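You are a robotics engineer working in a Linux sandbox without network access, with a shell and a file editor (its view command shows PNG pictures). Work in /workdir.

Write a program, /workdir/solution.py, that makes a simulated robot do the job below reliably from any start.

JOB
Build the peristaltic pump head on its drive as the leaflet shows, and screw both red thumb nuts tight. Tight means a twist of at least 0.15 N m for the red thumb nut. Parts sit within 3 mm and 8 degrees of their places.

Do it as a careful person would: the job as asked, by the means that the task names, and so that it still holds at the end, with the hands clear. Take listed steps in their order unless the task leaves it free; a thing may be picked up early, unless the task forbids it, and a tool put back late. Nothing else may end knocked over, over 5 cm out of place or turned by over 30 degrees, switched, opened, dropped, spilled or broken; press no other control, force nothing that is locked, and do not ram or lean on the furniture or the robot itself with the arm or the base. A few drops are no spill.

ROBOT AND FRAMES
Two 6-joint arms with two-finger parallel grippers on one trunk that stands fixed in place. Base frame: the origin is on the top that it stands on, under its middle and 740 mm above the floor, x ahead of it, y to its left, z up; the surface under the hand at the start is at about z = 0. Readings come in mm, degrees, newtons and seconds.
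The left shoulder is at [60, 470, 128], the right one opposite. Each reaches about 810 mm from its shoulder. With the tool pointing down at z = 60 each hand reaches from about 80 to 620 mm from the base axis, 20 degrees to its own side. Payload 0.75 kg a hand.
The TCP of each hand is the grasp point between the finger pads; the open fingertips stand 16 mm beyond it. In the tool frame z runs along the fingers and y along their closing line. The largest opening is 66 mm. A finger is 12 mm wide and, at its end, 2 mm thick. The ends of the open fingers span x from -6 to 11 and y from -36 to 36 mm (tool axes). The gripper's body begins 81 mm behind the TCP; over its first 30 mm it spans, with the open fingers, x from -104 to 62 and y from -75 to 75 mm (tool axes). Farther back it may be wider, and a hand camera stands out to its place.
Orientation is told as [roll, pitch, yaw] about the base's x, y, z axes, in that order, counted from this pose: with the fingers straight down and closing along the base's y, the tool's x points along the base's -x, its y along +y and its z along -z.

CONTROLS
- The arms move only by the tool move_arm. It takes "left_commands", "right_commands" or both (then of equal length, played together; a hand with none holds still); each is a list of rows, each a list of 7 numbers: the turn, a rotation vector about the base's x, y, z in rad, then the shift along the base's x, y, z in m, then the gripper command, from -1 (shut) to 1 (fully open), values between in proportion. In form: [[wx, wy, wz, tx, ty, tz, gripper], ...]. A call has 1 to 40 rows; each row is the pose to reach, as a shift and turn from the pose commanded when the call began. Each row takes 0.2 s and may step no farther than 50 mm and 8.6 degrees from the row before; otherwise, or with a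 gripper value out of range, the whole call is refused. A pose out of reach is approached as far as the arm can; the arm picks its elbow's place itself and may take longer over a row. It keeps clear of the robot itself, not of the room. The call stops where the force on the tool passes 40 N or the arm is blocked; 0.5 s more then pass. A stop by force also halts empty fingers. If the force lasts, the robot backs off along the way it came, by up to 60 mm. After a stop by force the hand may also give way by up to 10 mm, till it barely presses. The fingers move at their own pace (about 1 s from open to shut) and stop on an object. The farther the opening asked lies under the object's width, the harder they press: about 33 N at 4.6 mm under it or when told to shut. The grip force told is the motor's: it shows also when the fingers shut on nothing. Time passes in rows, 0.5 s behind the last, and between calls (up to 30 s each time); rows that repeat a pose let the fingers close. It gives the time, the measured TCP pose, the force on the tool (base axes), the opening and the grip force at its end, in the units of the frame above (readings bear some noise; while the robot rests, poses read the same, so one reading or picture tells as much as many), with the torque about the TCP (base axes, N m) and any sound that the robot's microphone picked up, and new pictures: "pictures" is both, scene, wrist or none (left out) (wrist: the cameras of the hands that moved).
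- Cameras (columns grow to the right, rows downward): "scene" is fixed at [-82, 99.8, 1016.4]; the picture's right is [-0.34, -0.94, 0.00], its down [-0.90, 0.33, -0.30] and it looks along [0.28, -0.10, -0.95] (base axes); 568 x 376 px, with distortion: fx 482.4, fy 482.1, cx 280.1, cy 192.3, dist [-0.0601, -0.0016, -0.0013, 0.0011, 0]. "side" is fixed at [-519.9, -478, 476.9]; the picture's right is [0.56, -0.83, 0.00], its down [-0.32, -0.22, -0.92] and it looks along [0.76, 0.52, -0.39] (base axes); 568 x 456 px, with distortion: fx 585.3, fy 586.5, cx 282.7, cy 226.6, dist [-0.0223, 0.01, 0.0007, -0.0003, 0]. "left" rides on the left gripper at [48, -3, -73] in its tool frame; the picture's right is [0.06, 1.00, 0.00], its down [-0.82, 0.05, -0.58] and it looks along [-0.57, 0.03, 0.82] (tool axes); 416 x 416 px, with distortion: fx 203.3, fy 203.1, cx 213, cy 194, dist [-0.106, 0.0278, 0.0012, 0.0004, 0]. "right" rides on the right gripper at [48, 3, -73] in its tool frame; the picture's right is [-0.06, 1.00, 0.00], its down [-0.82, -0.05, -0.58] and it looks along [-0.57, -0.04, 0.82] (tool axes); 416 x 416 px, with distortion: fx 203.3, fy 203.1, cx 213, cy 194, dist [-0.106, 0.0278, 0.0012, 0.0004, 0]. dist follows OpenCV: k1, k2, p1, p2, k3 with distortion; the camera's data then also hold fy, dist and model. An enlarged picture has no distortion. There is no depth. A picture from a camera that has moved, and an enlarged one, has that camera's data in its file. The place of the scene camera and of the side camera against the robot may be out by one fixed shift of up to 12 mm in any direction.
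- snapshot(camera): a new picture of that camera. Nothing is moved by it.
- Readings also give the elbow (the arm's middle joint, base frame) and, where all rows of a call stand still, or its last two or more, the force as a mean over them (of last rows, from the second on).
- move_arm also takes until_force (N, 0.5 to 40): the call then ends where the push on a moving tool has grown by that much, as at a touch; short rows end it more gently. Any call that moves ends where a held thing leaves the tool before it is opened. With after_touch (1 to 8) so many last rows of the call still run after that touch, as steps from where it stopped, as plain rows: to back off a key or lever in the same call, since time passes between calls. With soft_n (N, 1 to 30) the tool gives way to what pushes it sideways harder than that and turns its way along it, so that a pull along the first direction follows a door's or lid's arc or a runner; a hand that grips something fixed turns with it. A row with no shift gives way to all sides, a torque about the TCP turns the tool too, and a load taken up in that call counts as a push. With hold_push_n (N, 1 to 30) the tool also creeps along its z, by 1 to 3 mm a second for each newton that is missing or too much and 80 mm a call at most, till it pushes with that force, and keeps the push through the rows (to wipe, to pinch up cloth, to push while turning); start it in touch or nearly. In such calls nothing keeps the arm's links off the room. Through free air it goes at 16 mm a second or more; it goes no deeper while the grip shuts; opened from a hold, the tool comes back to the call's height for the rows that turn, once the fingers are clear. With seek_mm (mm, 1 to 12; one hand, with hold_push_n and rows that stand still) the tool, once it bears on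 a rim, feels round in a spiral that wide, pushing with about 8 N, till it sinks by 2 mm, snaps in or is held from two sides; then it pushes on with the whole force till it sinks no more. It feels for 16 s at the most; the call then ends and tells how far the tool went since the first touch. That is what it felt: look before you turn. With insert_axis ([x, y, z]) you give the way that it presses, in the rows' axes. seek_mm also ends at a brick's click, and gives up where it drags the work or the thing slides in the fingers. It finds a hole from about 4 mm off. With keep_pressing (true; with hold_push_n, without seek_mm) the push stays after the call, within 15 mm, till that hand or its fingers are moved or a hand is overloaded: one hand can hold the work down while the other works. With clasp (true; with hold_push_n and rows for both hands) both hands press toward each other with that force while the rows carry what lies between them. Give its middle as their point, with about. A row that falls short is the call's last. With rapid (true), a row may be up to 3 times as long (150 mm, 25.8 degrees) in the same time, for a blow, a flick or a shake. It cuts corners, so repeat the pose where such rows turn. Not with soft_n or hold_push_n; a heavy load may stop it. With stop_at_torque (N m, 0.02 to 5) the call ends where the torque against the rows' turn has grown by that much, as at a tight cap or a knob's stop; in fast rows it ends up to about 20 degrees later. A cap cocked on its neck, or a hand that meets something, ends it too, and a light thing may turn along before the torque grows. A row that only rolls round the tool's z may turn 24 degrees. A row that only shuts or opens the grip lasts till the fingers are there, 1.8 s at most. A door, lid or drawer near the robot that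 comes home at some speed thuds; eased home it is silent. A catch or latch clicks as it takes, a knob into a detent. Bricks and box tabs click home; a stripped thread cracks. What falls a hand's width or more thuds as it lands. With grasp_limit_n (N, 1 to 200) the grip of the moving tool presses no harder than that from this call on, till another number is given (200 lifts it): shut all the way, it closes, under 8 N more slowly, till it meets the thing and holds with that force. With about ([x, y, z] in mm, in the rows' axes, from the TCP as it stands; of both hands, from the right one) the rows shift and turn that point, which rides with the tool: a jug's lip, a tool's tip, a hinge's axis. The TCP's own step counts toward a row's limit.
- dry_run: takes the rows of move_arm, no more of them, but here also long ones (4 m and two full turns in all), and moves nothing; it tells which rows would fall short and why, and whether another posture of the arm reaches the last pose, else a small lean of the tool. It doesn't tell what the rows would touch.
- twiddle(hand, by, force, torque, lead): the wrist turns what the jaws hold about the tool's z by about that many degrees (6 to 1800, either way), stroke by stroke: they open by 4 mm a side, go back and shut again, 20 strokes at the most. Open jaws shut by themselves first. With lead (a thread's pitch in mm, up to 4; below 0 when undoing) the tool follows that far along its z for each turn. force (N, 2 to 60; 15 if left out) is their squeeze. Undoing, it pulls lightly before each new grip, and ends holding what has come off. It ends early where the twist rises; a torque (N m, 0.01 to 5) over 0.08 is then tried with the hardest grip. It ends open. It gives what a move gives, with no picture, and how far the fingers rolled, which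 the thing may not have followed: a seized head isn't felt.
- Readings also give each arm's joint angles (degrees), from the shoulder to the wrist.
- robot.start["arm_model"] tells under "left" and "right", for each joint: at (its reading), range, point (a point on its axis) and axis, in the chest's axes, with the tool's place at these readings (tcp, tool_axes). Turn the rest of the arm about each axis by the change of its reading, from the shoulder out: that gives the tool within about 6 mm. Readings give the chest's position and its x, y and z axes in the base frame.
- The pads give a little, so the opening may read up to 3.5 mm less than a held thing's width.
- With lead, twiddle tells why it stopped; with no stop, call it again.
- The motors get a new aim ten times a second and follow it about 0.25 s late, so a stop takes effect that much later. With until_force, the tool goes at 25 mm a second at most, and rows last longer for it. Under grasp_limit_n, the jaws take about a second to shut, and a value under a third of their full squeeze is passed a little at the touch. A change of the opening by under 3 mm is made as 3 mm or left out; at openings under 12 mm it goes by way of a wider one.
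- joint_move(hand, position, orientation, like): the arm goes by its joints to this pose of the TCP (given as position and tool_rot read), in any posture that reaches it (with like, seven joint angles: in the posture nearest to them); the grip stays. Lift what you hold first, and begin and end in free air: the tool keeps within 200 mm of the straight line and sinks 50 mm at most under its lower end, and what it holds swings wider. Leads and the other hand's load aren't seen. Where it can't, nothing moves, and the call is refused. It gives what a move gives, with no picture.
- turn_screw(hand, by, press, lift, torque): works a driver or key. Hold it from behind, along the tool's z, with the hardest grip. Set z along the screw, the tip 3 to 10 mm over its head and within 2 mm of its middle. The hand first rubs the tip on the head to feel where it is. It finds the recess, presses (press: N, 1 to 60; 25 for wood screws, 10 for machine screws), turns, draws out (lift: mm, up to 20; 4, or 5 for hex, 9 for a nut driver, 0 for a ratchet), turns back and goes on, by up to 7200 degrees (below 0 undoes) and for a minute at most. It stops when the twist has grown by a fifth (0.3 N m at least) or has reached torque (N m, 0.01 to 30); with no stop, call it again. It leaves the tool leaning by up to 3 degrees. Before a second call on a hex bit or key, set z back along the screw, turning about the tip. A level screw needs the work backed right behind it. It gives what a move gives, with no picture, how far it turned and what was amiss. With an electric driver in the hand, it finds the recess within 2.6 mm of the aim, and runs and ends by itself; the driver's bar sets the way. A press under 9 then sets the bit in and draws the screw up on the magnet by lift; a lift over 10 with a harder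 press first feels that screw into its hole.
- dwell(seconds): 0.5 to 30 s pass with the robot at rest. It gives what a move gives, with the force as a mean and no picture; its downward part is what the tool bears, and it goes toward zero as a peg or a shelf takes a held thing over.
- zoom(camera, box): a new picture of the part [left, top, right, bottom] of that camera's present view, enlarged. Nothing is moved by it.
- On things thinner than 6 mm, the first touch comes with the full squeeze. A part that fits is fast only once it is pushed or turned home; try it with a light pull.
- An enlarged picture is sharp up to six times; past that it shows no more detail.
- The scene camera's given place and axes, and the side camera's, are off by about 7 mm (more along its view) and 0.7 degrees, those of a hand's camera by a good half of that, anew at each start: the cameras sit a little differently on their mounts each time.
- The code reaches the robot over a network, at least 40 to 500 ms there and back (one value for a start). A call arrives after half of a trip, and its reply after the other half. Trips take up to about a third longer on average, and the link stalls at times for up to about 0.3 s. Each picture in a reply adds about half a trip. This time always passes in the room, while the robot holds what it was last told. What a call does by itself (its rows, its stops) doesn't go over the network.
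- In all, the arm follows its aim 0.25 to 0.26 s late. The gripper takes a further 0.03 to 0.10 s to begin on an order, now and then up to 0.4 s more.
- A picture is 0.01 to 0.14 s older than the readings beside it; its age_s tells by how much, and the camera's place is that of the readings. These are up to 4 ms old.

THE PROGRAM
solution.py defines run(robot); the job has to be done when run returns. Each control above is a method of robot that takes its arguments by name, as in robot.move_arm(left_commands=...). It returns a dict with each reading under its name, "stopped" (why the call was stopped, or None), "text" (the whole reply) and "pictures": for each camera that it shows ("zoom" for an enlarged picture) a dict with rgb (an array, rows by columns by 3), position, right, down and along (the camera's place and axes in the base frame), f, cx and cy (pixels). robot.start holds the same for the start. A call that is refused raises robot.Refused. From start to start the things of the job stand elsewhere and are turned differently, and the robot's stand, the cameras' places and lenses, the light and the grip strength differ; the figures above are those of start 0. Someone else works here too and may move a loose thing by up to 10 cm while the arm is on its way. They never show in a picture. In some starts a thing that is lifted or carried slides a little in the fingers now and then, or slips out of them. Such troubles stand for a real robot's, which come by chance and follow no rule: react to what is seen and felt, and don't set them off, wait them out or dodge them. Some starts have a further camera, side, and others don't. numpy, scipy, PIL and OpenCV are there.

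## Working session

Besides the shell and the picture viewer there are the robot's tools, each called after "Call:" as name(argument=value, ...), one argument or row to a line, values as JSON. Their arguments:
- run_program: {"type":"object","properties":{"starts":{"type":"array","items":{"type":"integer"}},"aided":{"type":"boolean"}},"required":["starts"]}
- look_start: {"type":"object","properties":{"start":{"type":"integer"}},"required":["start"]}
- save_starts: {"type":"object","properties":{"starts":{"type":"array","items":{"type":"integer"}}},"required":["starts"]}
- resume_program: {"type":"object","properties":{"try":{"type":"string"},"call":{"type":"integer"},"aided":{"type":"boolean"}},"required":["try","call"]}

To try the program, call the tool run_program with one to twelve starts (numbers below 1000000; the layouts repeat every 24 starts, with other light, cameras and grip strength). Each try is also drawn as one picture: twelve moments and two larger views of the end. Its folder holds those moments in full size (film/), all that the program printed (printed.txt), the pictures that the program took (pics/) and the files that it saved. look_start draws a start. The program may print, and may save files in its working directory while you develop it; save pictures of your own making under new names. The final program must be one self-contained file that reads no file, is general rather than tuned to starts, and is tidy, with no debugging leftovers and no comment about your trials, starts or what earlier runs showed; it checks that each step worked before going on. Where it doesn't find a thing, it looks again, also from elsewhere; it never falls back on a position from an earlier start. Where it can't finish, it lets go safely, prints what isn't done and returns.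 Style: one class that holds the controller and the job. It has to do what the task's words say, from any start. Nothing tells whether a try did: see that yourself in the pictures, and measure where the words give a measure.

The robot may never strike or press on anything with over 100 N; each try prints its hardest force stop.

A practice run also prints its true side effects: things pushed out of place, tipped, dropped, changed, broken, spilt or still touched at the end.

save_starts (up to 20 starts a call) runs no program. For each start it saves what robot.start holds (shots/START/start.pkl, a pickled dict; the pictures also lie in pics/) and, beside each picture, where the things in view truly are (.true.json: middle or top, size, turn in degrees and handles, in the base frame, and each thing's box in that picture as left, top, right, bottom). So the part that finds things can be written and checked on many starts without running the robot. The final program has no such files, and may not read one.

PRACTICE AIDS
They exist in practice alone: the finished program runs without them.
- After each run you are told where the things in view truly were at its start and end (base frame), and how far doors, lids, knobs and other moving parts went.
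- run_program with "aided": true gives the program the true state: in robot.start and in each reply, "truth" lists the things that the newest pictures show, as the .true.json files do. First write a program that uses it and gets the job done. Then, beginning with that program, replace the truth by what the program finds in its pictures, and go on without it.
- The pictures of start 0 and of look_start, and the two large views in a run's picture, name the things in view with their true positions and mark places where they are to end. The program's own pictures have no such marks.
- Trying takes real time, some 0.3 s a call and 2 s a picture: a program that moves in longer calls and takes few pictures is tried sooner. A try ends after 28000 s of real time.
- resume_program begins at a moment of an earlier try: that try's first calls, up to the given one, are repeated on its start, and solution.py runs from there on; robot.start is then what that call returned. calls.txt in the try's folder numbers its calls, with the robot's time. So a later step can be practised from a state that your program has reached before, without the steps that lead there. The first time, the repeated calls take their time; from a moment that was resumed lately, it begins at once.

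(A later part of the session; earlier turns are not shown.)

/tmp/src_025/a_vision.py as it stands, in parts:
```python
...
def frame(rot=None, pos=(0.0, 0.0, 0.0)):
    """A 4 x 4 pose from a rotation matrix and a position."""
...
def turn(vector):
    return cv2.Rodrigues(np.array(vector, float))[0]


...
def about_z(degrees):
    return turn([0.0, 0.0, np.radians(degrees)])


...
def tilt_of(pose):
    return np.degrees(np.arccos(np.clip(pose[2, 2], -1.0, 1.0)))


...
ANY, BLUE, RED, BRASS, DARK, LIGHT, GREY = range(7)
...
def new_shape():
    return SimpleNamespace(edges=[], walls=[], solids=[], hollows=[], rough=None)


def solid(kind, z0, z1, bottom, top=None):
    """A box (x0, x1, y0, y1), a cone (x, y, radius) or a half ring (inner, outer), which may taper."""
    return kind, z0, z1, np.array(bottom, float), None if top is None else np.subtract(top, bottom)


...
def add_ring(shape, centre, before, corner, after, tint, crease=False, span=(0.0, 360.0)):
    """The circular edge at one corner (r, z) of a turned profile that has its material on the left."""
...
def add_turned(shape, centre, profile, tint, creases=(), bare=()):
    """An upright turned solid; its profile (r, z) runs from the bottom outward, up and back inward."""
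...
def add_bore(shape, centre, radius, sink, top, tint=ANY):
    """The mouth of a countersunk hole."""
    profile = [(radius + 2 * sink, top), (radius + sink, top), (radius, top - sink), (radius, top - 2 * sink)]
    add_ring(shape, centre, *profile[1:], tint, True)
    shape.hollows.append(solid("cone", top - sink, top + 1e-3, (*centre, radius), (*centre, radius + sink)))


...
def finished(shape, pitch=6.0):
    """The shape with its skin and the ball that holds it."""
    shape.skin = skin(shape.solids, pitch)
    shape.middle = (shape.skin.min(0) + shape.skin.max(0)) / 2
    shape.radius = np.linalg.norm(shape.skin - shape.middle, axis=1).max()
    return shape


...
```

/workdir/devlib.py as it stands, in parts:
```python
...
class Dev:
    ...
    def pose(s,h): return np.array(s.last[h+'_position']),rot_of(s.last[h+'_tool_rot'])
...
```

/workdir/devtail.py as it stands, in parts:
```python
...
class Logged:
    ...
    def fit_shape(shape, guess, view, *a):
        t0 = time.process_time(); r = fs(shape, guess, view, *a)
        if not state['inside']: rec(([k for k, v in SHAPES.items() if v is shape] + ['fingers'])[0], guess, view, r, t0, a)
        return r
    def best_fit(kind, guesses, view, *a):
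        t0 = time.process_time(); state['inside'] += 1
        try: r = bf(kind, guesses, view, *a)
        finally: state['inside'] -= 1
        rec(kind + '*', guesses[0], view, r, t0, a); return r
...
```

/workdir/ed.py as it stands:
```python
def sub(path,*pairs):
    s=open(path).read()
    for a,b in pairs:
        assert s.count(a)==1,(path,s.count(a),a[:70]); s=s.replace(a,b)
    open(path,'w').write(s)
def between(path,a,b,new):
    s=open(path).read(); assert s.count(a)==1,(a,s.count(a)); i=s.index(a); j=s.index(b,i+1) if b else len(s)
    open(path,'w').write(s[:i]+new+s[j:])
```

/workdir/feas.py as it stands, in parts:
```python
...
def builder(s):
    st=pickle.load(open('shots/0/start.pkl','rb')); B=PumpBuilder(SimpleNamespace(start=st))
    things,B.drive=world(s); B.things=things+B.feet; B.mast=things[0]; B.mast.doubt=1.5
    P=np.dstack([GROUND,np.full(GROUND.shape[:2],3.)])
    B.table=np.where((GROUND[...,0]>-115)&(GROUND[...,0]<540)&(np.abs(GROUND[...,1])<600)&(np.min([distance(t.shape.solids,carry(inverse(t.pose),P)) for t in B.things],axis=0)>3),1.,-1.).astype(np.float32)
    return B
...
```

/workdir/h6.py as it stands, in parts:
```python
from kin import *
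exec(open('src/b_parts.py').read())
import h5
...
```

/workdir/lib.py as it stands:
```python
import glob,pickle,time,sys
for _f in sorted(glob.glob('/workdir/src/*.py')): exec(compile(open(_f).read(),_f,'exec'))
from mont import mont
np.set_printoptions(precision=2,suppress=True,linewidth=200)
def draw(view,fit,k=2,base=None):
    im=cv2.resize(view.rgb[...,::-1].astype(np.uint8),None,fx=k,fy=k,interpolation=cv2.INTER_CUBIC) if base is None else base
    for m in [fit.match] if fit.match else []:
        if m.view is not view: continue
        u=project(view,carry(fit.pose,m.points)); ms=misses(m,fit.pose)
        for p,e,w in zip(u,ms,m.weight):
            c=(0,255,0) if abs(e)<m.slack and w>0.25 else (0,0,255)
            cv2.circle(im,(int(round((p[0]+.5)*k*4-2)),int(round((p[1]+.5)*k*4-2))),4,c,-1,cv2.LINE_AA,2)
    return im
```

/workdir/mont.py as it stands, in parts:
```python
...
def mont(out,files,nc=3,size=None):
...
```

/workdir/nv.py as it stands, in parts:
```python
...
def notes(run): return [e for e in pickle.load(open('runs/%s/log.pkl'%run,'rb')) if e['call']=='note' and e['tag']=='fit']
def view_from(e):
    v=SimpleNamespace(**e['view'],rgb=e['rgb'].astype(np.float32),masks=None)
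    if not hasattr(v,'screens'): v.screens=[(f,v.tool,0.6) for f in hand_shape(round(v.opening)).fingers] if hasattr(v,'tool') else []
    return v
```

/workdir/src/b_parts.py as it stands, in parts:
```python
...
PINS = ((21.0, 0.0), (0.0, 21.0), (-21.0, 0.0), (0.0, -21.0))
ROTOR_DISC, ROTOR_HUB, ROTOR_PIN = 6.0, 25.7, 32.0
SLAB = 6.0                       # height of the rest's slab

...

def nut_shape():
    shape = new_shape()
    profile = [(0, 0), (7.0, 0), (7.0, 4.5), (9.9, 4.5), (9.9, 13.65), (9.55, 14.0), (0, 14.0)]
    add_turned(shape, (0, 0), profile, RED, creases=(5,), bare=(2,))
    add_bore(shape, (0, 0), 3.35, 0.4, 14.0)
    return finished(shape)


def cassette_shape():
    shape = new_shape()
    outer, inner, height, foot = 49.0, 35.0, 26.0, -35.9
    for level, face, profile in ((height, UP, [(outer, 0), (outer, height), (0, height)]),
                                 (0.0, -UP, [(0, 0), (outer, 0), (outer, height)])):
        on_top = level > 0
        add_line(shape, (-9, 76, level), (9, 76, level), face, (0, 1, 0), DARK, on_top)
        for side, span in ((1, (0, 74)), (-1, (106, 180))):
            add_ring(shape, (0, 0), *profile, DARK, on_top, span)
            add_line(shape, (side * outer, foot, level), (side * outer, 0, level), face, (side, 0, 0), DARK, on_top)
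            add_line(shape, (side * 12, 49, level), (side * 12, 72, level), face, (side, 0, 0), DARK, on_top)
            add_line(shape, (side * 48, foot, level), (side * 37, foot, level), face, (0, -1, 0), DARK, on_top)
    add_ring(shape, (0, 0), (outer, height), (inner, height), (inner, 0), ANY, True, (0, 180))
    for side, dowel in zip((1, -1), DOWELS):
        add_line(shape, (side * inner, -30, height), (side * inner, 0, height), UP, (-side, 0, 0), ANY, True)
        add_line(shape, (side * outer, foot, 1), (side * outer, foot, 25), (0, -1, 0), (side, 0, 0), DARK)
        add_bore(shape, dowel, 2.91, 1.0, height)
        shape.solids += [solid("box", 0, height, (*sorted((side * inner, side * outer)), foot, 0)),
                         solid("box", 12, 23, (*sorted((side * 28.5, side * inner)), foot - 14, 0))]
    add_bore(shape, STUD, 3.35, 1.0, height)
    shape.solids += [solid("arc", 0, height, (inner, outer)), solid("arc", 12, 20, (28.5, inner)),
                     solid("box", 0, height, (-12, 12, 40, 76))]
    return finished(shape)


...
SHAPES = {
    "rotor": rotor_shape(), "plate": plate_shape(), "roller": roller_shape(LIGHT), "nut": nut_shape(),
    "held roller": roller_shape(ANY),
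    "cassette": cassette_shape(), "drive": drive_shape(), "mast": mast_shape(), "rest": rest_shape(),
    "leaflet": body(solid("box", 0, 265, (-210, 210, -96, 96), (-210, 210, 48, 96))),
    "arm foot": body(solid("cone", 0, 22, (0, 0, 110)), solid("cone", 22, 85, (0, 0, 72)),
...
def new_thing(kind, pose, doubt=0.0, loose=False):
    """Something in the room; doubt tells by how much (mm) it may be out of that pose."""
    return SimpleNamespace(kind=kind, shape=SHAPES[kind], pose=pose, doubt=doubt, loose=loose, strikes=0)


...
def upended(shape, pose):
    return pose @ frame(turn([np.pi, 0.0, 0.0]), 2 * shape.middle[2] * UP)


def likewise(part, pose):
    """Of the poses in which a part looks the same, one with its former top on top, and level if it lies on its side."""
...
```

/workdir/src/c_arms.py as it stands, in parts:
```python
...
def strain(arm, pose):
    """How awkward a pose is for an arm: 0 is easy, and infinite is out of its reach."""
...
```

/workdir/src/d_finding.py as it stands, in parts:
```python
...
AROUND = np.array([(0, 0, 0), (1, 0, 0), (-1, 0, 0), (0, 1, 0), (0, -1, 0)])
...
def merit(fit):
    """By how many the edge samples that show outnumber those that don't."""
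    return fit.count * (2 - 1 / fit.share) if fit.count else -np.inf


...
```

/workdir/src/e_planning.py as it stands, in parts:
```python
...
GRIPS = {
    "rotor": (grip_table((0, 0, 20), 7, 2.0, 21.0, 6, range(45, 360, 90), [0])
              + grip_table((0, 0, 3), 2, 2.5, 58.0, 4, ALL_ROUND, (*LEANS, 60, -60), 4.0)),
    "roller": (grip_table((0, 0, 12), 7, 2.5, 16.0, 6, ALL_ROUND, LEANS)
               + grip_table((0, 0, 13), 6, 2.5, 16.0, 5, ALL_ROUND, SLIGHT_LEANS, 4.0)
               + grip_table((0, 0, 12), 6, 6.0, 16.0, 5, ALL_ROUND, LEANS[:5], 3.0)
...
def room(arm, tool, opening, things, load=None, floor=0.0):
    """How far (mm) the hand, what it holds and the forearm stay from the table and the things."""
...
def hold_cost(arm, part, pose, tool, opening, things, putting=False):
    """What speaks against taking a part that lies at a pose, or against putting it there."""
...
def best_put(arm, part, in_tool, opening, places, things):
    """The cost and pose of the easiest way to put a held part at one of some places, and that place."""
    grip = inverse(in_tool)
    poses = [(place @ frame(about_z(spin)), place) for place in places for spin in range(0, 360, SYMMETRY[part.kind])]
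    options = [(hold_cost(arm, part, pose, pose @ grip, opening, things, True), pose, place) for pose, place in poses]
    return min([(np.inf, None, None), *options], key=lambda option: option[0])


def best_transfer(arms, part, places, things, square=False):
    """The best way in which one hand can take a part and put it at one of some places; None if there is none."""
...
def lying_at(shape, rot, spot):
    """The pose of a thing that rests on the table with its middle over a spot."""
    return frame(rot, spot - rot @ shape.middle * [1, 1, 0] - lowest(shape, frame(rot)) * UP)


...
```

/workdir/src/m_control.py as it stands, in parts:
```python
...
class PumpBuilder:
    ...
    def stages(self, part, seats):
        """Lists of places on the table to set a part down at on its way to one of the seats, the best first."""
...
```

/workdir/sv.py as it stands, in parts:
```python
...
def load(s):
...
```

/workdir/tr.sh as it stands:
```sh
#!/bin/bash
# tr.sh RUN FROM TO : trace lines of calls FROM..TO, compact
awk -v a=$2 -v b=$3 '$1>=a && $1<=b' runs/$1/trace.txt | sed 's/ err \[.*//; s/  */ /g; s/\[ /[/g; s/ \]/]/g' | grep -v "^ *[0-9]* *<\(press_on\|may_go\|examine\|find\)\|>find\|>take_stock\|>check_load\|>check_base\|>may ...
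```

View /tmp/m.png

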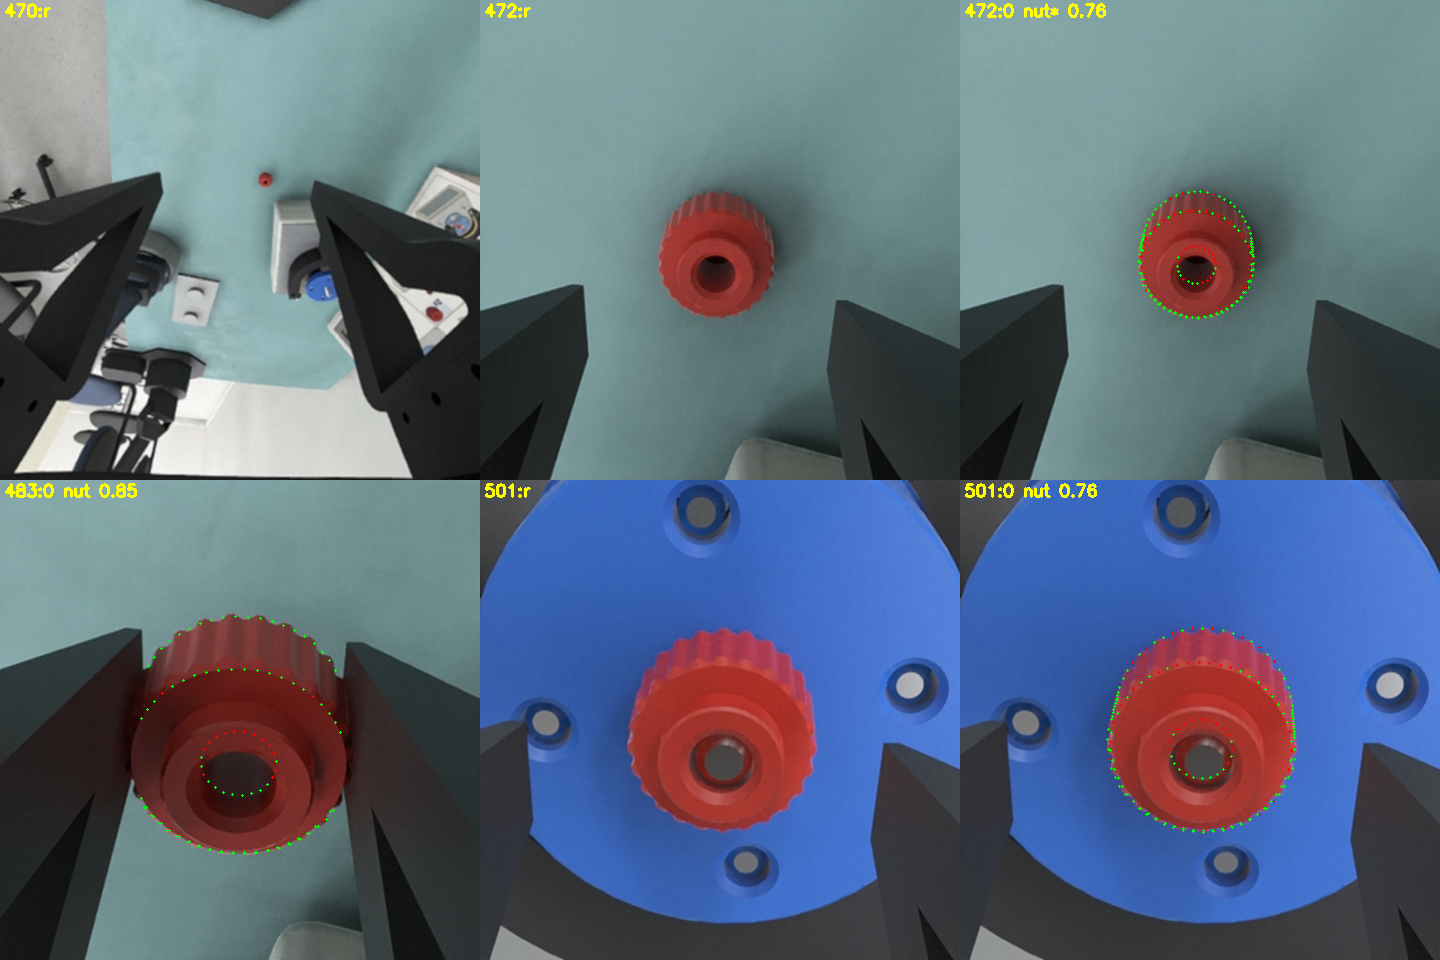

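```bash
cd /workdir && sed -n '/^def new_shape/,$p' src/a_vision.py; cat nv.py
```

```text
def new_shape():
    return SimpleNamespace(edges=[], walls=[], solids=[], hollows=[], rough=None)


def solid(kind, z0, z1, bottom, top=None):
    """A box (x0, x1, y0, y1), a cone (x, y, radius) or a half ring (inner, outer), which may taper."""
    return kind, z0, z1, np.array(bottom, float), None if top is None else np.subtract(top, bottom)


def add_edge(shape, points, along, normal_a, normal_b, tint, crease):
    count = len(points)
    columns = [np.broadcast_to(np.asarray(v, float), (count, 3)) for v in (points, along, normal_a, normal_b)]
    shape.edges.append(np.column_stack(columns + [np.full(count, tint), np.full(count, float(crease))]))


def add_ring(shape, centre, before, corner, after, tint, crease=False, span=(0.0, 360.0)):
    """The circular edge at one corner (r, z) of a turned profile that has its material on the left."""
    count = int((24 if corner[0] < 6 else 56 if corner[0] < 15 else 112) * (span[1] - span[0]) / 360)
    angle = np.radians(span[0] + (np.arange(count) + 0.5) * (span[1] - span[0]) / count)
    out = np.column_stack([np.cos(angle), np.sin(angle), np.zeros(count)])
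    normals = []
    for start, end in ((before, corner), (corner, after)):
        step = unit(np.subtract(end, start))
        normals.append(out * step[1] - UP * step[0])
    add_edge(shape, out * corner[0] + [centre[0], centre[1], corner[1]], np.cross(UP, out), *normals, tint, crease)


def add_line(shape, start, end, normal_a, normal_b, tint, crease=False, pitch=2.0):
    start, end = np.asarray(start, float), np.asarray(end, float)
    count = int(max(4, round(np.linalg.norm(end - start) / pitch)))
    share = ((np.arange(count) + 0.5) / count)[:, None]
    add_edge(shape, start + share * (end - start), unit(end - start), normal_a, normal_b, tint, crease)


def add_turned(shape, centre, profile, tint, creases=(), bare=()):
    """An upright turned solid; its profile (r, z) runs from the bottom outward, up and back inward."""
    for i in range(1, len(profile) - 1):
        if i not in bare:
            add_ring(shape, centre, *profile[i - 1:i + 2], tint, i in creases)
    for (r0, z0), (r1, z1) in zip(profile, profile[1:]):
        if z1 > z0:
            shape.solids.append(solid("cone", z0, z1, (*centre, r0), None if r0 == r1 else (*centre, r1)))
            if r0 == r1 and z1 - z0 > 3:
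                shape.walls.append((centre[0], centre[1], r0, z0, z1, tint))


def add_pin(shape, centre, radius, foot, top, chamfer):
    profile = [(0, foot), (radius, foot), (radius, top - chamfer), (radius - chamfer, top), (0, top)]
    add_turned(shape, centre, profile, ANY, creases=(2, 3), bare=(1,))


def add_bore(shape, centre, radius, sink, top, tint=ANY):
    """The mouth of a countersunk hole."""
    profile = [(radius + 2 * sink, top), (radius + sink, top), (radius, top - sink), (radius, top - 2 * sink)]
    add_ring(shape, centre, *profile[1:], tint, True)
    shape.hollows.append(solid("cone", top - sink, top + 1e-3, (*centre, radius), (*centre, radius + sink)))


def distance(solids, points):
    """About how far points lie outside the solids; negative inside."""
    x, y, z = points[..., 0], points[..., 1], points[..., 2]
    least = np.full(x.shape, np.inf)
    for kind, z0, z1, size, taper in solids:
        if taper is not None:
            share = np.clip((z - z0) / (z1 - z0), 0, 1)
            size = [start + share * change if change else start for start, change in zip(size, taper)]
        if kind == "box":
            aside = np.maximum(np.maximum(size[0] - x, x - size[1]), np.maximum(size[2] - y, y - size[3]))
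        elif kind == "cone":
            aside = np.hypot(x - size[0], y - size[1]) - size[2]
        else:
            radius = np.hypot(x, y)
            aside = np.maximum(np.maximum(size[0] - radius, radius - size[1]), -y)
        least = np.minimum(least, np.maximum(aside, np.maximum(z0 - z, z - z1)))
    return least


def skin(solids, pitch):
    """Points on the solids' sides, about pitch apart."""
    def spaced(start, end, length):
        return np.linspace(start, end, int(np.ceil(length / pitch)) + 1)

    points = []
    for kind, z0, z1, bottom, taper in solids:
        for z in spaced(z0, z1, z1 - z0):
            size = bottom if taper is None else bottom + taper * (z - z0) / (z1 - z0)
            if kind == "box":
                xs, ys = spaced(*size[:2], size[1] - size[0]), spaced(*size[2:], size[3] - size[2])
                points += [(x, y, z) for x in xs for y in ys if z in (z0, z1) or x in size[:2] or y in size[2:]]
            elif kind == "cone":
                points += [(size[0] + size[2] * np.cos(a), size[1] + size[2] * np.sin(a), z)
                           for a in spaced(0, 2 * np.pi, 2 * np.pi * size[2] + pitch)[1:]]
            else:
                points += [(r * np.cos(a), r * np.sin(a), z) for r in size for a in spaced(0, np.pi, np.pi * r)]
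    return np.array(points)


def finished(shape, pitch=6.0):
    """The shape with its skin and the ball that holds it."""
    shape.skin = skin(shape.solids, pitch)
    shape.middle = (shape.skin.min(0) + shape.skin.max(0)) / 2
    shape.radius = np.linalg.norm(shape.skin - shape.middle, axis=1).max()
    return shape


def body(*solids, pitch=20.0):
    shape = new_shape()
    shape.solids += solids
    return finished(shape, pitch)


def stacked(*layers):
    """Shapes, each raised by a height, as one shape."""
    whole = new_shape()
    for shape, lift in layers:
        whole.edges += [edge + lift * np.eye(edge.shape[1])[2] for edge in shape.edges]
        whole.walls += [(x, y, radius, z0 + lift, z1 + lift, tint) for x, y, radius, z0, z1, tint in shape.walls]
        whole.solids += [(kind, z0 + lift, z1 + lift, *sizes) for kind, z0, z1, *sizes in shape.solids]
        whole.hollows += [(kind, z0 + lift, z1 + lift, *sizes) for kind, z0, z1, *sizes in shape.hollows]
    if layers[0][0].rough:
        whole.rough = stacked(*((shape.rough or shape, lift) for shape, lift in layers))
    return finished(whole)


def outline(shape, eye):
    """Edge samples for an eye in the shape's frame: place, direction, outward normal, tint, and which count."""
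    table = np.vstack(shape.edges)
    points, along, normal_a, normal_b = (table[:, i:i + 3] for i in (0, 3, 6, 9))
    sight = unit(eye - points)
    front_a, front_b = (normal_a * sight).sum(1), (normal_b * sight).sum(1)
    contour = front_a * front_b < 0
    counts = contour | ((table[:, 13] > 0) & (front_a > 0) & (front_b > 0))
    parts = [(points, along, normal_a + normal_b, np.where(contour, table[:, 12], ANY), counts)]
    for x, y, radius, z0, z1, tint in shape.walls:
        toward = eye[:2] - (x, y)
        spread = np.arccos(min(1.0, radius / (np.linalg.norm(toward) + 1e-9)))
        for angle in np.arctan2(toward[1], toward[0]) + np.array([spread, -spread]):
            out = np.array([np.cos(angle), np.sin(angle), 0.0])
            heights = np.linspace(z0, z1, 12)[1:-1]
            each = np.ones((10, 1))
            parts.append((out * radius + [x, y, 0] + heights[:, None] * UP, each * UP, each * out,
                          np.full(10, tint), np.full(10, spread > 0.5)))
    points, along, out, tint, counts = (np.concatenate(column) for column in zip(*parts))
    return points, along, out, tint.astype(int), counts


SIGHT_STEPS = np.concatenate([np.arange(0.7, 8, 1.2), np.arange(9, 30, 2.0), np.arange(30, 90, 4.0)])


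def self_hidden(shape, points, eye):
    if not shape.solids:
        return np.zeros(len(points), bool)
    path = points[:, None] + unit(eye - points)[:, None] * SIGHT_STEPS[SIGHT_STEPS < 2 * shape.radius, None]
    return ((distance(shape.solids, path) < -0.03) & (distance(shape.hollows, path) > 0.03)).any(1)


def screened(points, eye, screens):
    """Which points are hidden from an eye by screens, (shape, pose, margin) each."""
    blocked = np.zeros(len(points), bool)
    ways, lengths = unit(eye - points), np.linalg.norm(eye - points, axis=1)
    for shape, pose, margin in screens:
        toward, radius = carry(pose, shape.middle) - points, shape.radius + margin
        along = (toward * ways).sum(1)
        near = ~blocked & (along > -radius) & (np.linalg.norm(toward - along[:, None] * ways, axis=1) < radius)
        if near.any():
            steps = np.clip(along[near, None] + np.arange(-radius, radius, 2.0), 0, lengths[near, None])
            path = points[near, None] + ways[near, None] * steps[..., None]
            blocked[near] = (distance(shape.solids, carry(inverse(pose), path)) < margin).any(1)
    return blocked


# ---------------------------------------------------------------- fitting shapes to pictures

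def find_edges(view, pixels, normals, tints, reach):
    """Distance along each normal to the likeliest edge within reach, and that edge's strength."""
    steps = np.arange(-reach - 3, reach + 4, dtype=float)
    sideways = np.column_stack([-normals[:, 1], normals[:, 0]])
    lines = pixels[:, None] + steps[:, None] * normals[:, None]
    profile = sum(sampled(view.rgb, lines + shift * sideways[:, None], cv2.BORDER_REPLICATE)
                  for shift in (-1.2, 0.0, 1.2)) / 3
    slopes = []
    for values in (np.log(profile + 14.0), profile):
        rise = -gaussian_filter1d(values, 0.9, axis=1, order=1, mode="nearest")
        tinted = np.einsum("nmc,nc->nm", rise, TINTS[tints])
        slopes.append(np.where((tints == ANY)[:, None], np.sqrt((rise ** 2).mean(2)), np.maximum(tinted, 0)))
    relative, plain = slopes
    peak = np.zeros(relative.shape, bool)
    peak[:, 3:-3] = (relative[:, 3:-3] >= relative[:, 2:-4]) & (relative[:, 3:-3] > relative[:, 4:-2])
    best = np.argmax(peak * np.sqrt(relative) * np.exp(-0.5 * (steps / (reach + 0.5)) ** 2), axis=1)
    each = np.arange(len(best))
    window = np.clip(best[:, None] + np.arange(-2, 3), 0, len(steps) - 1)
    mass = plain[each[:, None], window]
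    mass = np.maximum(mass - 0.4 * mass.max(1, keepdims=True), 0) + 1e-9
    return (mass * steps[window]).sum(1) / mass.sum(1), relative[each, best] * peak[each, best]


def match_edges(shape, pose, view, reach, screens=()):
    """Pair the shape's visible edge samples with edges in a picture, within reach (mm)."""
    eye = carry(inverse(pose), view.pose[:3, 3])
    points, along, out, tints, counts = outline(shape, eye)
    index = np.flatnonzero(counts & in_picture(view, project(view, carry(pose, points)), 5))
    index = index[~screened(carry(pose, points[index]), view.pose[:3, 3], [*screens, *view.screens])]
    index = index[~self_hidden(shape, points[index], eye)]
    if len(index) < 3:
        return None
    points, along, out, tints = points[index], along[index], out[index], tints[index]
    pixels = project(view, carry(pose, points))
    tangent = unit(project(view, carry(pose, points + 0.1 * along)) - pixels)
    normals = np.column_stack([tangent[:, 1], -tangent[:, 0]])
    normals *= np.where(((project(view, carry(pose, points + 0.1 * out)) - pixels) * normals).sum(1) < 0, -1, 1)[:, None]
    scale = view.focal[0] / np.median(np.linalg.norm(points - eye, axis=1))
    reach = int(np.clip(round(reach * scale), 2, 60))
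    offsets, strength = find_edges(view, pixels, normals, tints, reach)
    return SimpleNamespace(view=view, points=points, normals=normals, reach=reach, slack=max(1.0, 0.3 * scale),
                           spots=pixels + offsets[:, None] * normals, weight=np.clip((strength - 0.008) / 0.03, 0, 1))


def misses(match, pose):
    return ((project(match.view, carry(pose, match.points)) - match.spots) * match.normals).sum(1)


def nudged(pose, step):
    return frame(turn(step[3:]) @ pose[:3, :3], pose[:3, 3] + step[:3])


def fit_shape(shape, guess, view, reaches, spread, screens=()):
    """Fit a shape's pose to a picture, narrowing the search through reaches (mm).

    spread tells how well the guess is known: mm along, then degrees about, the three axes.
    The result's share is the part of the visible outline that lies on an edge in the picture.
    """
    pose = guess.copy()
    prior = 1 / np.concatenate([spread[:3], np.radians(spread[3:])])
    probes = np.diag([0.01] * 3 + [1e-4] * 3)
    for reach in reaches:
        match = match_edges(shape.rough if shape.rough and reach > 2.5 else shape, pose, view, reach, screens)
        if match is None:
            return SimpleNamespace(pose=guess, share=0.0, count=0, error=np.array(spread, float), match=None)
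        miss = misses(match, pose)
        slope = np.column_stack([(misses(match, nudged(pose, probe)) - miss) / probe.sum() for probe in probes])
        for narrowing in (0.6, 0.4, 0.25, 0.2):
            width = max(0.6, narrowing * match.reach)
            weight = match.weight / (1 + (miss / (1.5 * width)) ** 2) ** 2 / (2.5 * width) ** 2
            firmness = np.diag(prior ** 2) + slope.T @ (slope * weight[:, None])
            pose = nudged(pose, np.linalg.solve(firmness, -prior ** 2 * gap(guess, pose) - slope.T @ (weight * miss)))
            miss = misses(match, pose)
    good = (np.abs(miss) < match.slack) & (match.weight > 0.25)
    error = np.sqrt(np.diag(np.linalg.inv(firmness))) * np.array([1, 1, 1] + [180 / np.pi] * 3)
    return SimpleNamespace(pose=pose, share=good.mean(), count=int(good.sum()), error=error, match=match)


from lib import *
def notes(run): return [e for e in pickle.load(open('runs/%s/log.pkl'%run,'rb')) if e['call']=='note' and e['tag']=='fit']
def view_from(e):
    v=SimpleNamespace(**e['view'],rgb=e['rgb'].astype(np.float32),masks=None)
    if not hasattr(v,'screens'): v.screens=[(f,v.tool,0.6) for f in hand_shape(round(v.opening)).fingers] if hasattr(v,'tool') else []
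    return v
```

```bash
cd /workdir && export OMP_NUM_THREADS=1 && cat > /tmp/e.py <<'EOF'
from ed import *
sub('src/b_parts.py',('''    add_turned(shape, (0, 0), profile, RED, creases=(5,), bare=(2,))
    add_bore(shape, (0, 0), 3.35, 0.4, 14.0)
''','''    add_turned(shape, (0, 0), profile, RED, creases=(1, 3, 5), bare=(2,))
    add_bore(shape, (0, 0), 3.35, 0.4, 14.0)
    add_ring(shape, (0, 0), (3.35, 1.0), (4.35, 0), (7.0, 0), ANY, True)
'''))
EOF
PYTHONPATH=. python3 /tmp/e.py
cat > q10.py <<'EOF'
from nv import *
ims=[]
for run in ['036_start253','036_start251','036_start261']+[d[5:] for d in sorted(glob.glob('runs/035_*'))]:
    log=pickle.load(open('runs/%s/log.pkl'%run,'rb')); calls={e['n']:e['call'] for e in log if 'r' in e and 'n' in e}; out=[]; seen=set()
    for e in log:
        if e['call']=='note' and e['tag']=='fit' and e['kind']=='nut*' and calls[e['n']]=='zoom' and e['n'] not in seen and e['share']>.5 and e['pose'][2,3]<30 and 'tool' in e['view']:
            seen.add(e['n']); v=view_from(e); S=SHAPES['nut']; p=e['pose'].copy(); p[2,3]=0
            a=best_fit('nut',[frame(None,s)@p for s in 2*AROUND],v,5,(8,8,4,1.5,1.5,8)); b=best_fit('nut',[frame(None,s)@upended(S,a.pose) for s in 2*AROUND],v,5,(8,8,4,1.5,1.5,8))
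            out.append('%d: %.2f/%.0f vs %.2f/%.0f'%(e['n'],a.share,merit(a),b.share,merit(b)))
            if merit(b)>merit(a)-20: ims.append(draw(v,b,1))
    print(run,*out,flush=True)
mont('/tmp/m.png',ims,4)
EOF
python3 q10.py
```

```text
036_start253 23: 0.99/154 vs 0.59/36 318: 0.80/94 vs 0.46/-18 454: 0.88/120 vs 0.55/20 457: 0.85/108 vs 0.46/-18 472: 0.78/88 vs 0.62/49
036_start251 23: 1.00/97 vs 0.64/38 321: 0.90/124 vs 0.55/19 334: 0.86/112 vs 0.51/3 442: 0.91/128 vs 0.53/13 460: 0.79/92 vs 0.45/-17 470: 0.26/-54 vs 0.27/-85 472: 0.26/-45 vs 0.17/-51 479: 0.90/124 vs 0.52/6
036_start261 23: 0.92/132 vs 0.66/64 282: 0.88/118 vs 0.49/-4 400: 0.90/124 vs 0.47/-10 418: 0.92/132 vs 0.51/5
035_start216 23: 0.87/87 vs 0.56/18 244: 0.96/144 vs 0.53/13 361: 0.90/124 vs 0.56/25
035_start222 23: 1.00/156 vs 0.65/60 276: 0.88/120 vs 0.46/-16 402: 0.88/118 vs 0.53/13
035_start223 23: 0.94/138 vs 0.58/32 255: 0.85/110 vs 0.42/-33 369: 0.87/116 vs 0.50/0
035_start225 23: 0.96/142 vs 0.64/56 314: 0.86/112 vs 0.47/-13 434: 0.92/132 vs 0.54/15
035_start227 23: 1.00/117 vs 0.59/27 277: 0.89/122 vs 0.43/-27 403: 0.83/102 vs 0.42/-31
035_start228 23: 1.00/156 vs 0.53/13 288: 0.85/110 vs 0.47/-12 433: 0.71/58 vs 0.35/-46 443: 0.15/-64 vs 0.10/-98 445: 0.15/-63 vs 0.10/-96 453: 0.82/100 vs 0.47/-13
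035_start229 23: 1.00/156 vs 0.63/54 264: 0.85/110 vs 0.45/-19 375: 0.80/94 vs 0.45/-22
035_start232 23: 0.78/88 vs 0.70/83 261: 0.88/118 vs 0.44/-23 358: 0.91/128 vs 0.49/-3
035_start233 23: 1.00/156 vs 0.59/37 253: 0.86/112 vs 0.46/-18 399: 0.82/100 vs 0.42/-31
035_start234 23: 1.00/156 vs 0.67/68 279: 0.84/106 vs 0.50/-1 392: 0.90/126 vs 0.53/11
035_start237 23: 0.81/98 vs 0.66/65 237: 0.92/132 vs 0.51/5 339: 0.88/120 vs 0.50/1
035_start243 23: 0.98/150 vs 0.67/67 267: 0.85/108 vs 0.44/-25 272: 0.81/96 vs 0.43/-29 285: 0.79/90 vs 0.45/-18 290: 0.81/98 vs 0.41/-37 293: 0.76/80 vs 0.43/-29 415: 0.88/120 vs 0.50/0
```

```bash
cd /workdir && export OMP_NUM_THREADS=1 && cat > q11.py <<'EOF'
from nv import *
ims=[]; S=SHAPES['nut']
for n in (472,483,501,828):
    e=[e for e in notes('036_start253') if e['n']==n and 'nut' in e['kind']][0]; v=view_from(e)
    p=upended(S,e['pose'])@frame(None,(0,0,-4.5))
    b=fit_shape(S,p,v,(2,1,.6),(3,3,3,1.5,1.5,3)); print(n,b.share,b.count,b.pose[:3,3],merit(b))
    im=draw(v,b,2); ims.append(im[166:666,166:666])
mont('/tmp/m.png',ims,2)
EOF
python3 q11.py
```

```text
472 0.6119402985074627 123 [154.11 189.66  12.97] 44.999999999999986
483 0.6973684210526315 106 [-1.25 -0.08  5.34] 59.999999999999986
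501 0.6368159203980099 128 [269.08  94.7  116.79] 55.0
828 0.6368159203980099 128 [268.58  93.75 116.32] 55.0
```

View /tmp/m.png

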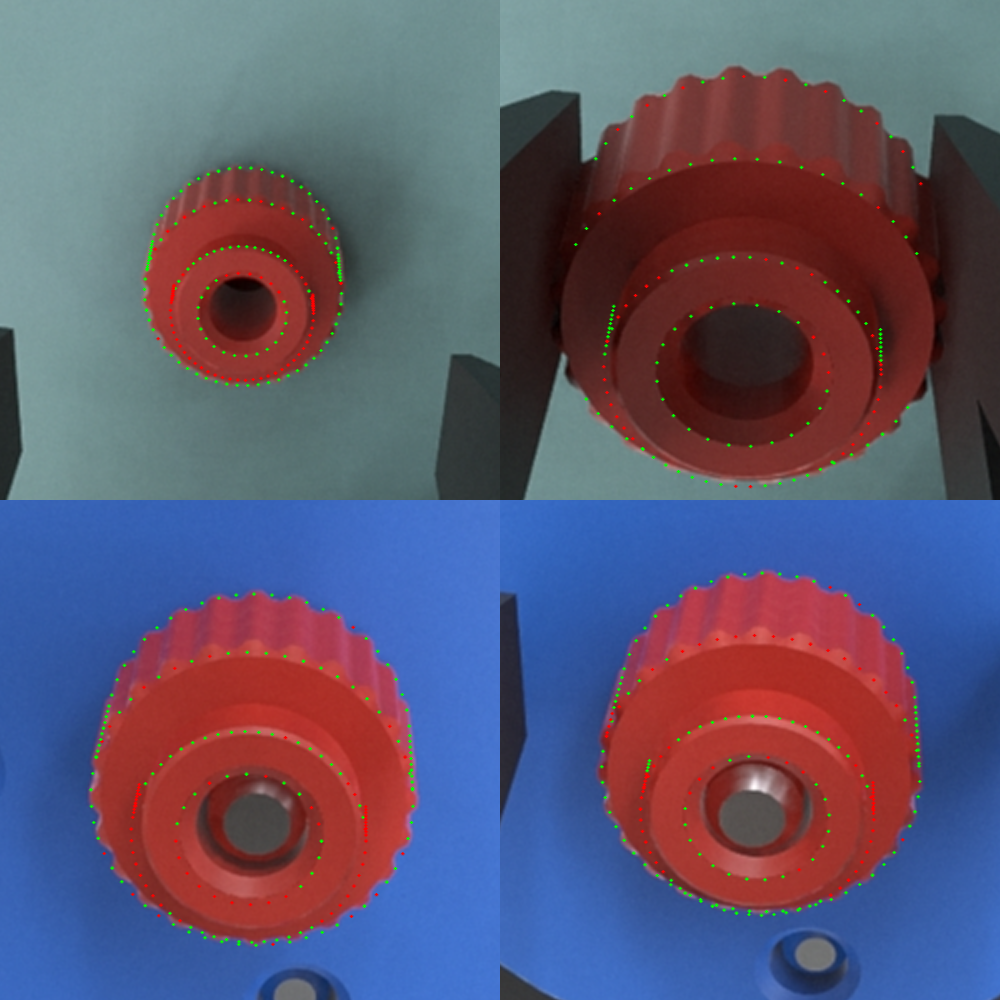

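```bash
cd /workdir && export OMP_NUM_THREADS=1 && cat > q10.py <<'EOF'
from nv import *
def variant(k):
    shape=new_shape(); r=6.8
    add_turned(shape,(0,0),[(0,0),(r-.4,0),(r,.4),(r,4.5),(0,4.5)],ANY,creases=(1,) if k&1 else (),bare=(3,))
    if k&4: shape.walls.pop()
    add_turned(shape,(0,0),[(0,4.5),(9.55,4.5),(9.9,4.85),(9.9,13.65),(9.55,14.0),(0,14.0)],RED,creases=(1,4))
    add_bore(shape,(0,0),3.35,0.4,14.0)
    add_ring(shape,(0,0),(3.35,2.0),(3.35,1.0),(4.35,0),ANY,True); shape.hollows.append(solid("cone",-1e-3,1.0,(0,0,4.35),(0,0,3.35)))
    if k&2: add_ring(shape,(0,0),(3.35,1.0),(4.35,0),(6.4,0),ANY,True)
    return finished(shape)
items=[]
for run in ['036_start253','036_start251']+[d[5:] for d in sorted(glob.glob('runs/035_*'))]:
    log=pickle.load(open('runs/%s/log.pkl'%run,'rb')); calls={e['n']:e['call'] for e in log if 'r' in e and 'n' in e}; seen=set()
    for e in log:
        if e['call']=='note' and e['tag']=='fit' and e['n'] not in seen and e['share']>.6 and ((e['kind']=='nut*' and calls[e['n']]=='zoom' and e['n']>30 and tilt_of(e['pose'])<9) or (run=='036_start253' and e['n'] in (501,664,828,993) and e['kind']=='nut')):
            seen.add(e['n']); items.append((run=='036_start253' and e['n']>=472,e))
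for k in (0,1,3,4,7):
    S=variant(k); res={True:[],False:[]}
    for ud,e in items:
        v=view_from(e); a=fit_shape(S,e['pose'],v,(2,1,.6),(3,3,3,1.5,1.5,3)); b=fit_shape(S,upended(S,a.pose)@frame(None,(0,0,-4.5)),v,(2,1,.6),(3,3,3,1.5,1.5,3))
        res[ud].append((a.share,b.share,merit(b)-merit(a)))
    for ud in res: x=np.array(res[ud]); print(k,ud,len(x),'up',x[:,0].min().round(2),x[:,0].max().round(2),'down',x[:,1].min().round(2),x[:,1].max().round(2),'dshare',np.sort(x[:,1]-x[:,0])[[0,-1]],'dmerit',np.sort(x[:,2])[[0,-1]])
EOF
python3 q10.py
```

```text
0 True 4 up 0.79 0.82 down 0.71 0.85 dshare [-0.11  0.05] dmerit [-13.  50.]
0 False 37 up 0.71 0.96 down 0.48 0.66 dshare [-0.33 -0.22] dmerit [-96. -65.]
1 True 4 up 0.79 0.82 down 0.74 0.85 dshare [-0.05  0.04] dmerit [35. 86.]
1 False 37 up 0.71 0.96 down 0.4 0.54 dshare [-0.45 -0.31] dmerit [-150. -110.]
3 True 4 up 0.79 0.82 down 0.74 0.83 dshare [-0.06  0.02] dmerit [45. 92.]
3 False 37 up 0.71 0.96 down 0.37 0.52 dshare [-0.48 -0.35] dmerit [-166. -123.]
4 True 4 up 0.79 0.82 down 0.71 0.84 dshare [-0.11  0.03] dmerit [-21.  28.]
4 False 37 up 0.71 0.96 down 0.53 0.72 dshare [-0.27 -0.17] dmerit [-76. -46.]
7 True 4 up 0.79 0.82 down 0.75 0.83 dshare [-0.07  0.02] dmerit [35. 80.]
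7 False 37 up 0.71 0.96 down 0.39 0.53 dshare [-0.44 -0.32] dmerit [-146. -110.]
```

```bash
cd /workdir && export OMP_NUM_THREADS=1 && cat > /tmp/e.py <<'EOF'
from ed import *
between('src/b_parts.py','def nut_shape','def cassette_shape','''def nut_shape():
    shape = new_shape()
    add_turned(shape, (0, 0), [(3.35, 0), (6.4, 0), (6.8, 0.4), (6.8, NUT_NECK), (0, NUT_NECK)], ANY, creases=(1,), bare=(3,))
    add_turned(shape, (0, 0), [(0, NUT_NECK), (9.55, NUT_NECK), (9.9, 4.85), (9.9, 13.65), (9.55, 14.0), (0, 14.0)],
               RED, creases=(1, 4))
    add_bore(shape, (0, 0), 3.35, 0.4, 14.0)
    add_ring(shape, (0, 0), (3.35, 2.0), (3.35, 1.0), (4.35, 0), ANY, True)
    add_ring(shape, (0, 0), (3.35, 1.0), (4.35, 0), (6.4, 0), ANY, True)
    shape.hollows.append(solid("cone", -1e-3, 1.0, (0, 0, 4.35), (0, 0, 3.35)))
    return finished(shape)


''')
sub('src/b_parts.py',("ROTOR_DISC, ROTOR_HUB, ROTOR_PIN = 6.0, 25.7, 32.0\n","ROTOR_DISC, ROTOR_HUB, ROTOR_PIN, NUT_NECK = 6.0, 25.7, 32.0, 4.5\n"))
EOF
PYTHONPATH=. python3 /tmp/e.py; ./tr.sh 036_start256 249 268 160 | grep -v "settle\|press_on\| mv "; cat > q12.py <<'EOF'
from nv import *
S,_=pickle.load(open('runs/036_start256/ckpt_205.pkl','rb')); B=PumpBuilder.__new__(PumpBuilder); vars(B).update(S)
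B.things=[t for t in B.things if not(t.loose and t.kind=='roller')]
N=notes('036_start256'); part=new_thing('roller',[e for e in N if e['n']==253][0]['pose'],0,True); part.pose=likewise(part,part.pose)
it=[e for e in N if e['n']==260][-1]['pose']; print(it, part.pose)
seats=[B.mounted[0].pose@frame(None,(0,21,6))]; L=B.arms[1]
for i,pl in enumerate(B.stages(part,seats)):
    w=best_transfer(B.arms,part,pl,B.things)
    print(i,len(pl),[tuple(p[:2,3].round().tolist()) for p in pl][:14],w and (w.arm.name,w.grip.style,w.grip.yaw,w.cost),best_put(L,part,it,28,pl,B.things)[0],flush=True)
EOF
python3 q12.py
```

```text
249 <face L
249 >examine L roller[412.7 340. 11.2]
250 fit roller* 0.93/101 at [404.6 347.8 12.4] yaw -60.5 tilt 93.1 d [-8.1 7.8 1.2 0.7 0.4 -1.2]
250 fit roller* 0.19/24 at [399.6 353.2 -0.] yaw -0.3 tilt 1.1 d [-1.6 -2.1 -0. -0.5 -1. -0.3]
250 fit roller* 1.00/96 at [395.9 364. 10.6] yaw 0.4 tilt 91.6 d [-6.1 -0.7 3. -6.4 29.7 30.1]
250 >review L [400. 356.1 11.9] roller[404.6 347.8 12.4]
251 >fetch roller [[250.5 39.9 75.6]]
251 >way_for roller[404.6 347.8 12.4] [[250.5 39.9 75.6]]
251 >stages roller[404.6 347.8 12.4] [[250.5 39.9 75.6]]
251 <stages <generator object PumpBuilder.stages at 0x7f7c2e5a3d30>
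251 <way_for .
251 >take roller[404.6 347.8 12.4] .
251 >travel L [399.9 356.2 69.] 28.0
252 >examine L roller[404.6 347.8 12.4]
253 fit roller* 0.92/104 at [406.2 347.6 12.4] yaw -60.0 tilt 93.9 d [1.5 -0.2 0. -0.7 -0.4 0.5]
253 fit roller* 0.31/39 at [401.3 356. 4.] yaw 0.2 tilt 0.8 d [-0.7 1.1 4. 0.3 0.7 0.2]
253 fit roller* 0.93/105 at [406.2 347.6 12.4] yaw -0.2 tilt 93.9 d [3.8 -16.1 4.8 -163.9 -45.2 -45.5]
253 >review L [401.4 355.8 11.8] roller[406.2 347.6 12.4]
260 fit held roller 0.97/88 at [-5.9 0.1 13.2] yaw 0.0 tilt 94.1 d [0.2 0.1 1.1 0. 4.2 -0.]
260 >mount L rotor[229.6 37.9 69.5] [[0. 21. 6.]]
260 >stages roller[406.2 347.6 12.4] [[250.5 39.9 75.6]]
260 <stages <generator object PumpBuilder.stages at 0x7f7c2e5a3d30>
260 >anywhere roller[406.2 347.6 12.4]
260 <anywhere [14]
260 >set_down L <itertools.chain object at 0x7f7c30fcdae0>
260 >travel L [365.2 353.6 65.7] None
262 fit held roller 0.97/89 at [-6. 0.1 13.3] yaw -0.1 tilt 94.2 d [-0. 0. 0.1 -0. 0.1 -0.1]
265 >let_go L
267 <let_go roller[368.8 348.9 10.3]
267 >fetch roller [[250.5 39.9 75.6]]
267 >face [364.1 357.2 10.3] 90
267 >go_over L [338.8 366.6 10.3] 100.3 -20.4
267 >travel L [338.8 366.6 100.3] 66.0
268 <face L
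268 >examine L roller[368.8 348.9 10.3]
[[-0.07  0.    1.   -5.94]
 [ 0.    1.   -0.    0.12]
 [-1.    0.   -0.07 13.17]
 [ 0.    0.    0.    1.  ]] [[ -0.03   0.87  -0.5  406.18]
 [  0.06   0.5    0.86 347.59]
 [  1.     0.    -0.07  12.44]
 [  0.     0.     0.     1.  ]]
0 11 [(100.0, -52.0), (88.0, 56.0), (100.0, -4.0), (64.0, -64.0), (124.0, 56.0), (76.0, 92.0), (100.0, -88.0), (136.0, -52.0), (88.0, 224.0), (400.0, 356.0), (364.0, 356.0)] ('left', (16.0, 1.0, 45), 15, np.float64(46.79913388446107)) inf
1 3 [(112.0, -196.0), (76.0, -196.0), (100.0, -232.0)] ('left', (16.0, 1.0, 45), 15, np.float64(48.18065065128239)) inf
2 52 [(122.0, -196.0), (120.0, -191.0), (104.0, -191.0), (102.0, -196.0), (104.0, -201.0), (107.0, -204.0), (112.0, -206.0), (117.0, -204.0), (120.0, -201.0), (86.0, -196.0), (84.0, -191.0), (71.0, -188.0), (68.0, -191.0), (66.0, -196.0)] ('left', (16.0, 4.0, 90), 0, np.float64(11.318661342887959)) 2.64119530810966
```

```bash
cd /workdir && export OMP_NUM_THREADS=1 && cat > q13.py <<'EOF'
from feas import *
B=builder(0); L=B.arms[1]
for kind,tilt in (('roller',90),('nut',90),('nut',180),('roller',0),('nut',0)):
  for lean in ({90:(45,-45,90,-90),180:(135,-135),0:(45,-45)}[tilt]):
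    out=[]
    for yaw in range(0,360,45):
        p=new_thing(kind,lying_at(SHAPES[kind],about_z(yaw)@turn([0,-np.radians(tilt),0]),np.array([300,250,0.])),0,True); p.pose=likewise(p,p.pose)
        c,g=min(((hold_cost(L,p,p.pose,p.pose@g.tool,g.opening,[]),g) for g in GRIPS[kind] if g.lean==lean and g.style[1]<5.5 and (abs(lean)!=45 or g.style[1]<3)),key=lambda x:x[0])
        t=p.pose@g.tool; out.append('%.0f(r%.1f s%.0f y%d)'%(c,room(L,t,g.opening,[]),min(strain(L,t),99),g.yaw))
    print(kind,tilt,lean,*out)
EOF
python3 q13.py
```

```text
roller 90 45 40(r-0.9 s2 y345) 5(r3.1 s2 y0) 6(r3.1 s2 y0) inf(r3.1 s99 y0) 6(r3.1 s2 y0) 5(r3.1 s2 y0) 7(r3.1 s3 y0) inf(r3.1 s99 y0)
roller 90 -45 40(r-0.9 s2 y165) 4(r3.1 s1 y180) 4(r3.1 s0 y180) 3(r3.1 s0 y180) 4(r3.1 s0 y180) 4(r3.1 s1 y180) 6(r3.1 s3 y180) inf(r-187.2 s99 y0)
roller 90 90 3(r4.0 s0 y0) 3(r4.0 s0 y0) 3(r4.0 s1 y0) inf(r4.0 s99 y0) 4(r4.0 s1 y0) 3(r4.0 s0 y0) 3(r4.0 s0 y0) 3(r4.0 s0 y0)
roller 90 -90 4(r4.0 s1 y180) 3(r4.0 s0 y180) 3(r4.0 s0 y180) 3(r4.0 s0 y180) 3(r4.0 s0 y180) 3(r4.0 s0 y180) 3(r4.0 s1 y180) inf(r-243.7 s99 y0)
nut 90 45 34(r-0.2 s2 y345) 4(r4.2 s2 y0) 5(r4.2 s2 y0) inf(r4.2 s99 y0) 5(r4.2 s2 y0) 4(r4.2 s2 y0) 6(r4.2 s3 y0) inf(r4.2 s99 y0)
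nut 90 -45 34(r-0.2 s2 y165) 3(r4.2 s1 y180) 3(r4.2 s0 y180) 3(r4.2 s0 y180) 3(r4.2 s0 y180) 3(r4.2 s1 y180) 5(r4.2 s3 y180) inf(r-184.6 s99 y0)
nut 90 90 2(r4.9 s0 y0) 2(r4.9 s0 y0) 3(r4.9 s1 y0) inf(r4.9 s99 y0) 3(r4.9 s1 y0) 2(r4.9 s0 y0) 2(r4.9 s0 y0) 2(r4.9 s0 y0)
nut 90 -90 3(r4.9 s1 y180) 2(r4.9 s0 y180) 2(r4.9 s0 y180) 2(r4.9 s0 y180) 2(r4.9 s0 y180) 2(r4.9 s0 y180) 3(r4.9 s1 y180) inf(r-240.8 s99 y0)
nut 180 135 7(r1.8 s2 y300) 7(r1.8 s2 y345) 7(r1.8 s2 y30) 7(r1.8 s2 y75) 7(r1.8 s2 y120) 7(r1.8 s2 y165) 7(r1.8 s2 y210) 7(r1.8 s2 y255)
nut 180 -135 5(r1.8 s0 y45) 5(r1.8 s0 y90) 5(r1.8 s0 y135) 5(r1.8 s0 y180) 5(r1.8 s0 y225) 5(r1.8 s0 y270) 5(r1.8 s0 y315) 5(r1.8 s0 y0)
roller 0 45 2(r4.6 s0 y315) 2(r4.6 s0 y270) 2(r4.6 s0 y225) 2(r4.6 s0 y180) 2(r4.6 s0 y135) 2(r4.6 s0 y90) 2(r4.6 s0 y45) 2(r4.6 s0 y0)
roller 0 -45 4(r4.6 s2 y60) 4(r4.6 s2 y15) 4(r4.6 s2 y330) 4(r4.6 s2 y285) 4(r4.6 s2 y240) 4(r4.6 s2 y195) 4(r4.6 s2 y150) 4(r4.6 s2 y105)
nut 0 45 3(r3.3 s0 y315) 3(r3.3 s0 y270) 3(r3.3 s0 y225) 3(r3.3 s0 y180) 3(r3.3 s0 y135) 3(r3.3 s0 y90) 3(r3.3 s0 y45) 3(r3.3 s0 y0)
nut 0 -45 5(r3.3 s2 y60) 5(r3.3 s2 y15) 5(r3.3 s2 y330) 5(r3.3 s2 y285) 5(r3.3 s2 y240) 5(r3.3 s2 y195) 5(r3.3 s2 y150) 5(r3.3 s2 y105)
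```

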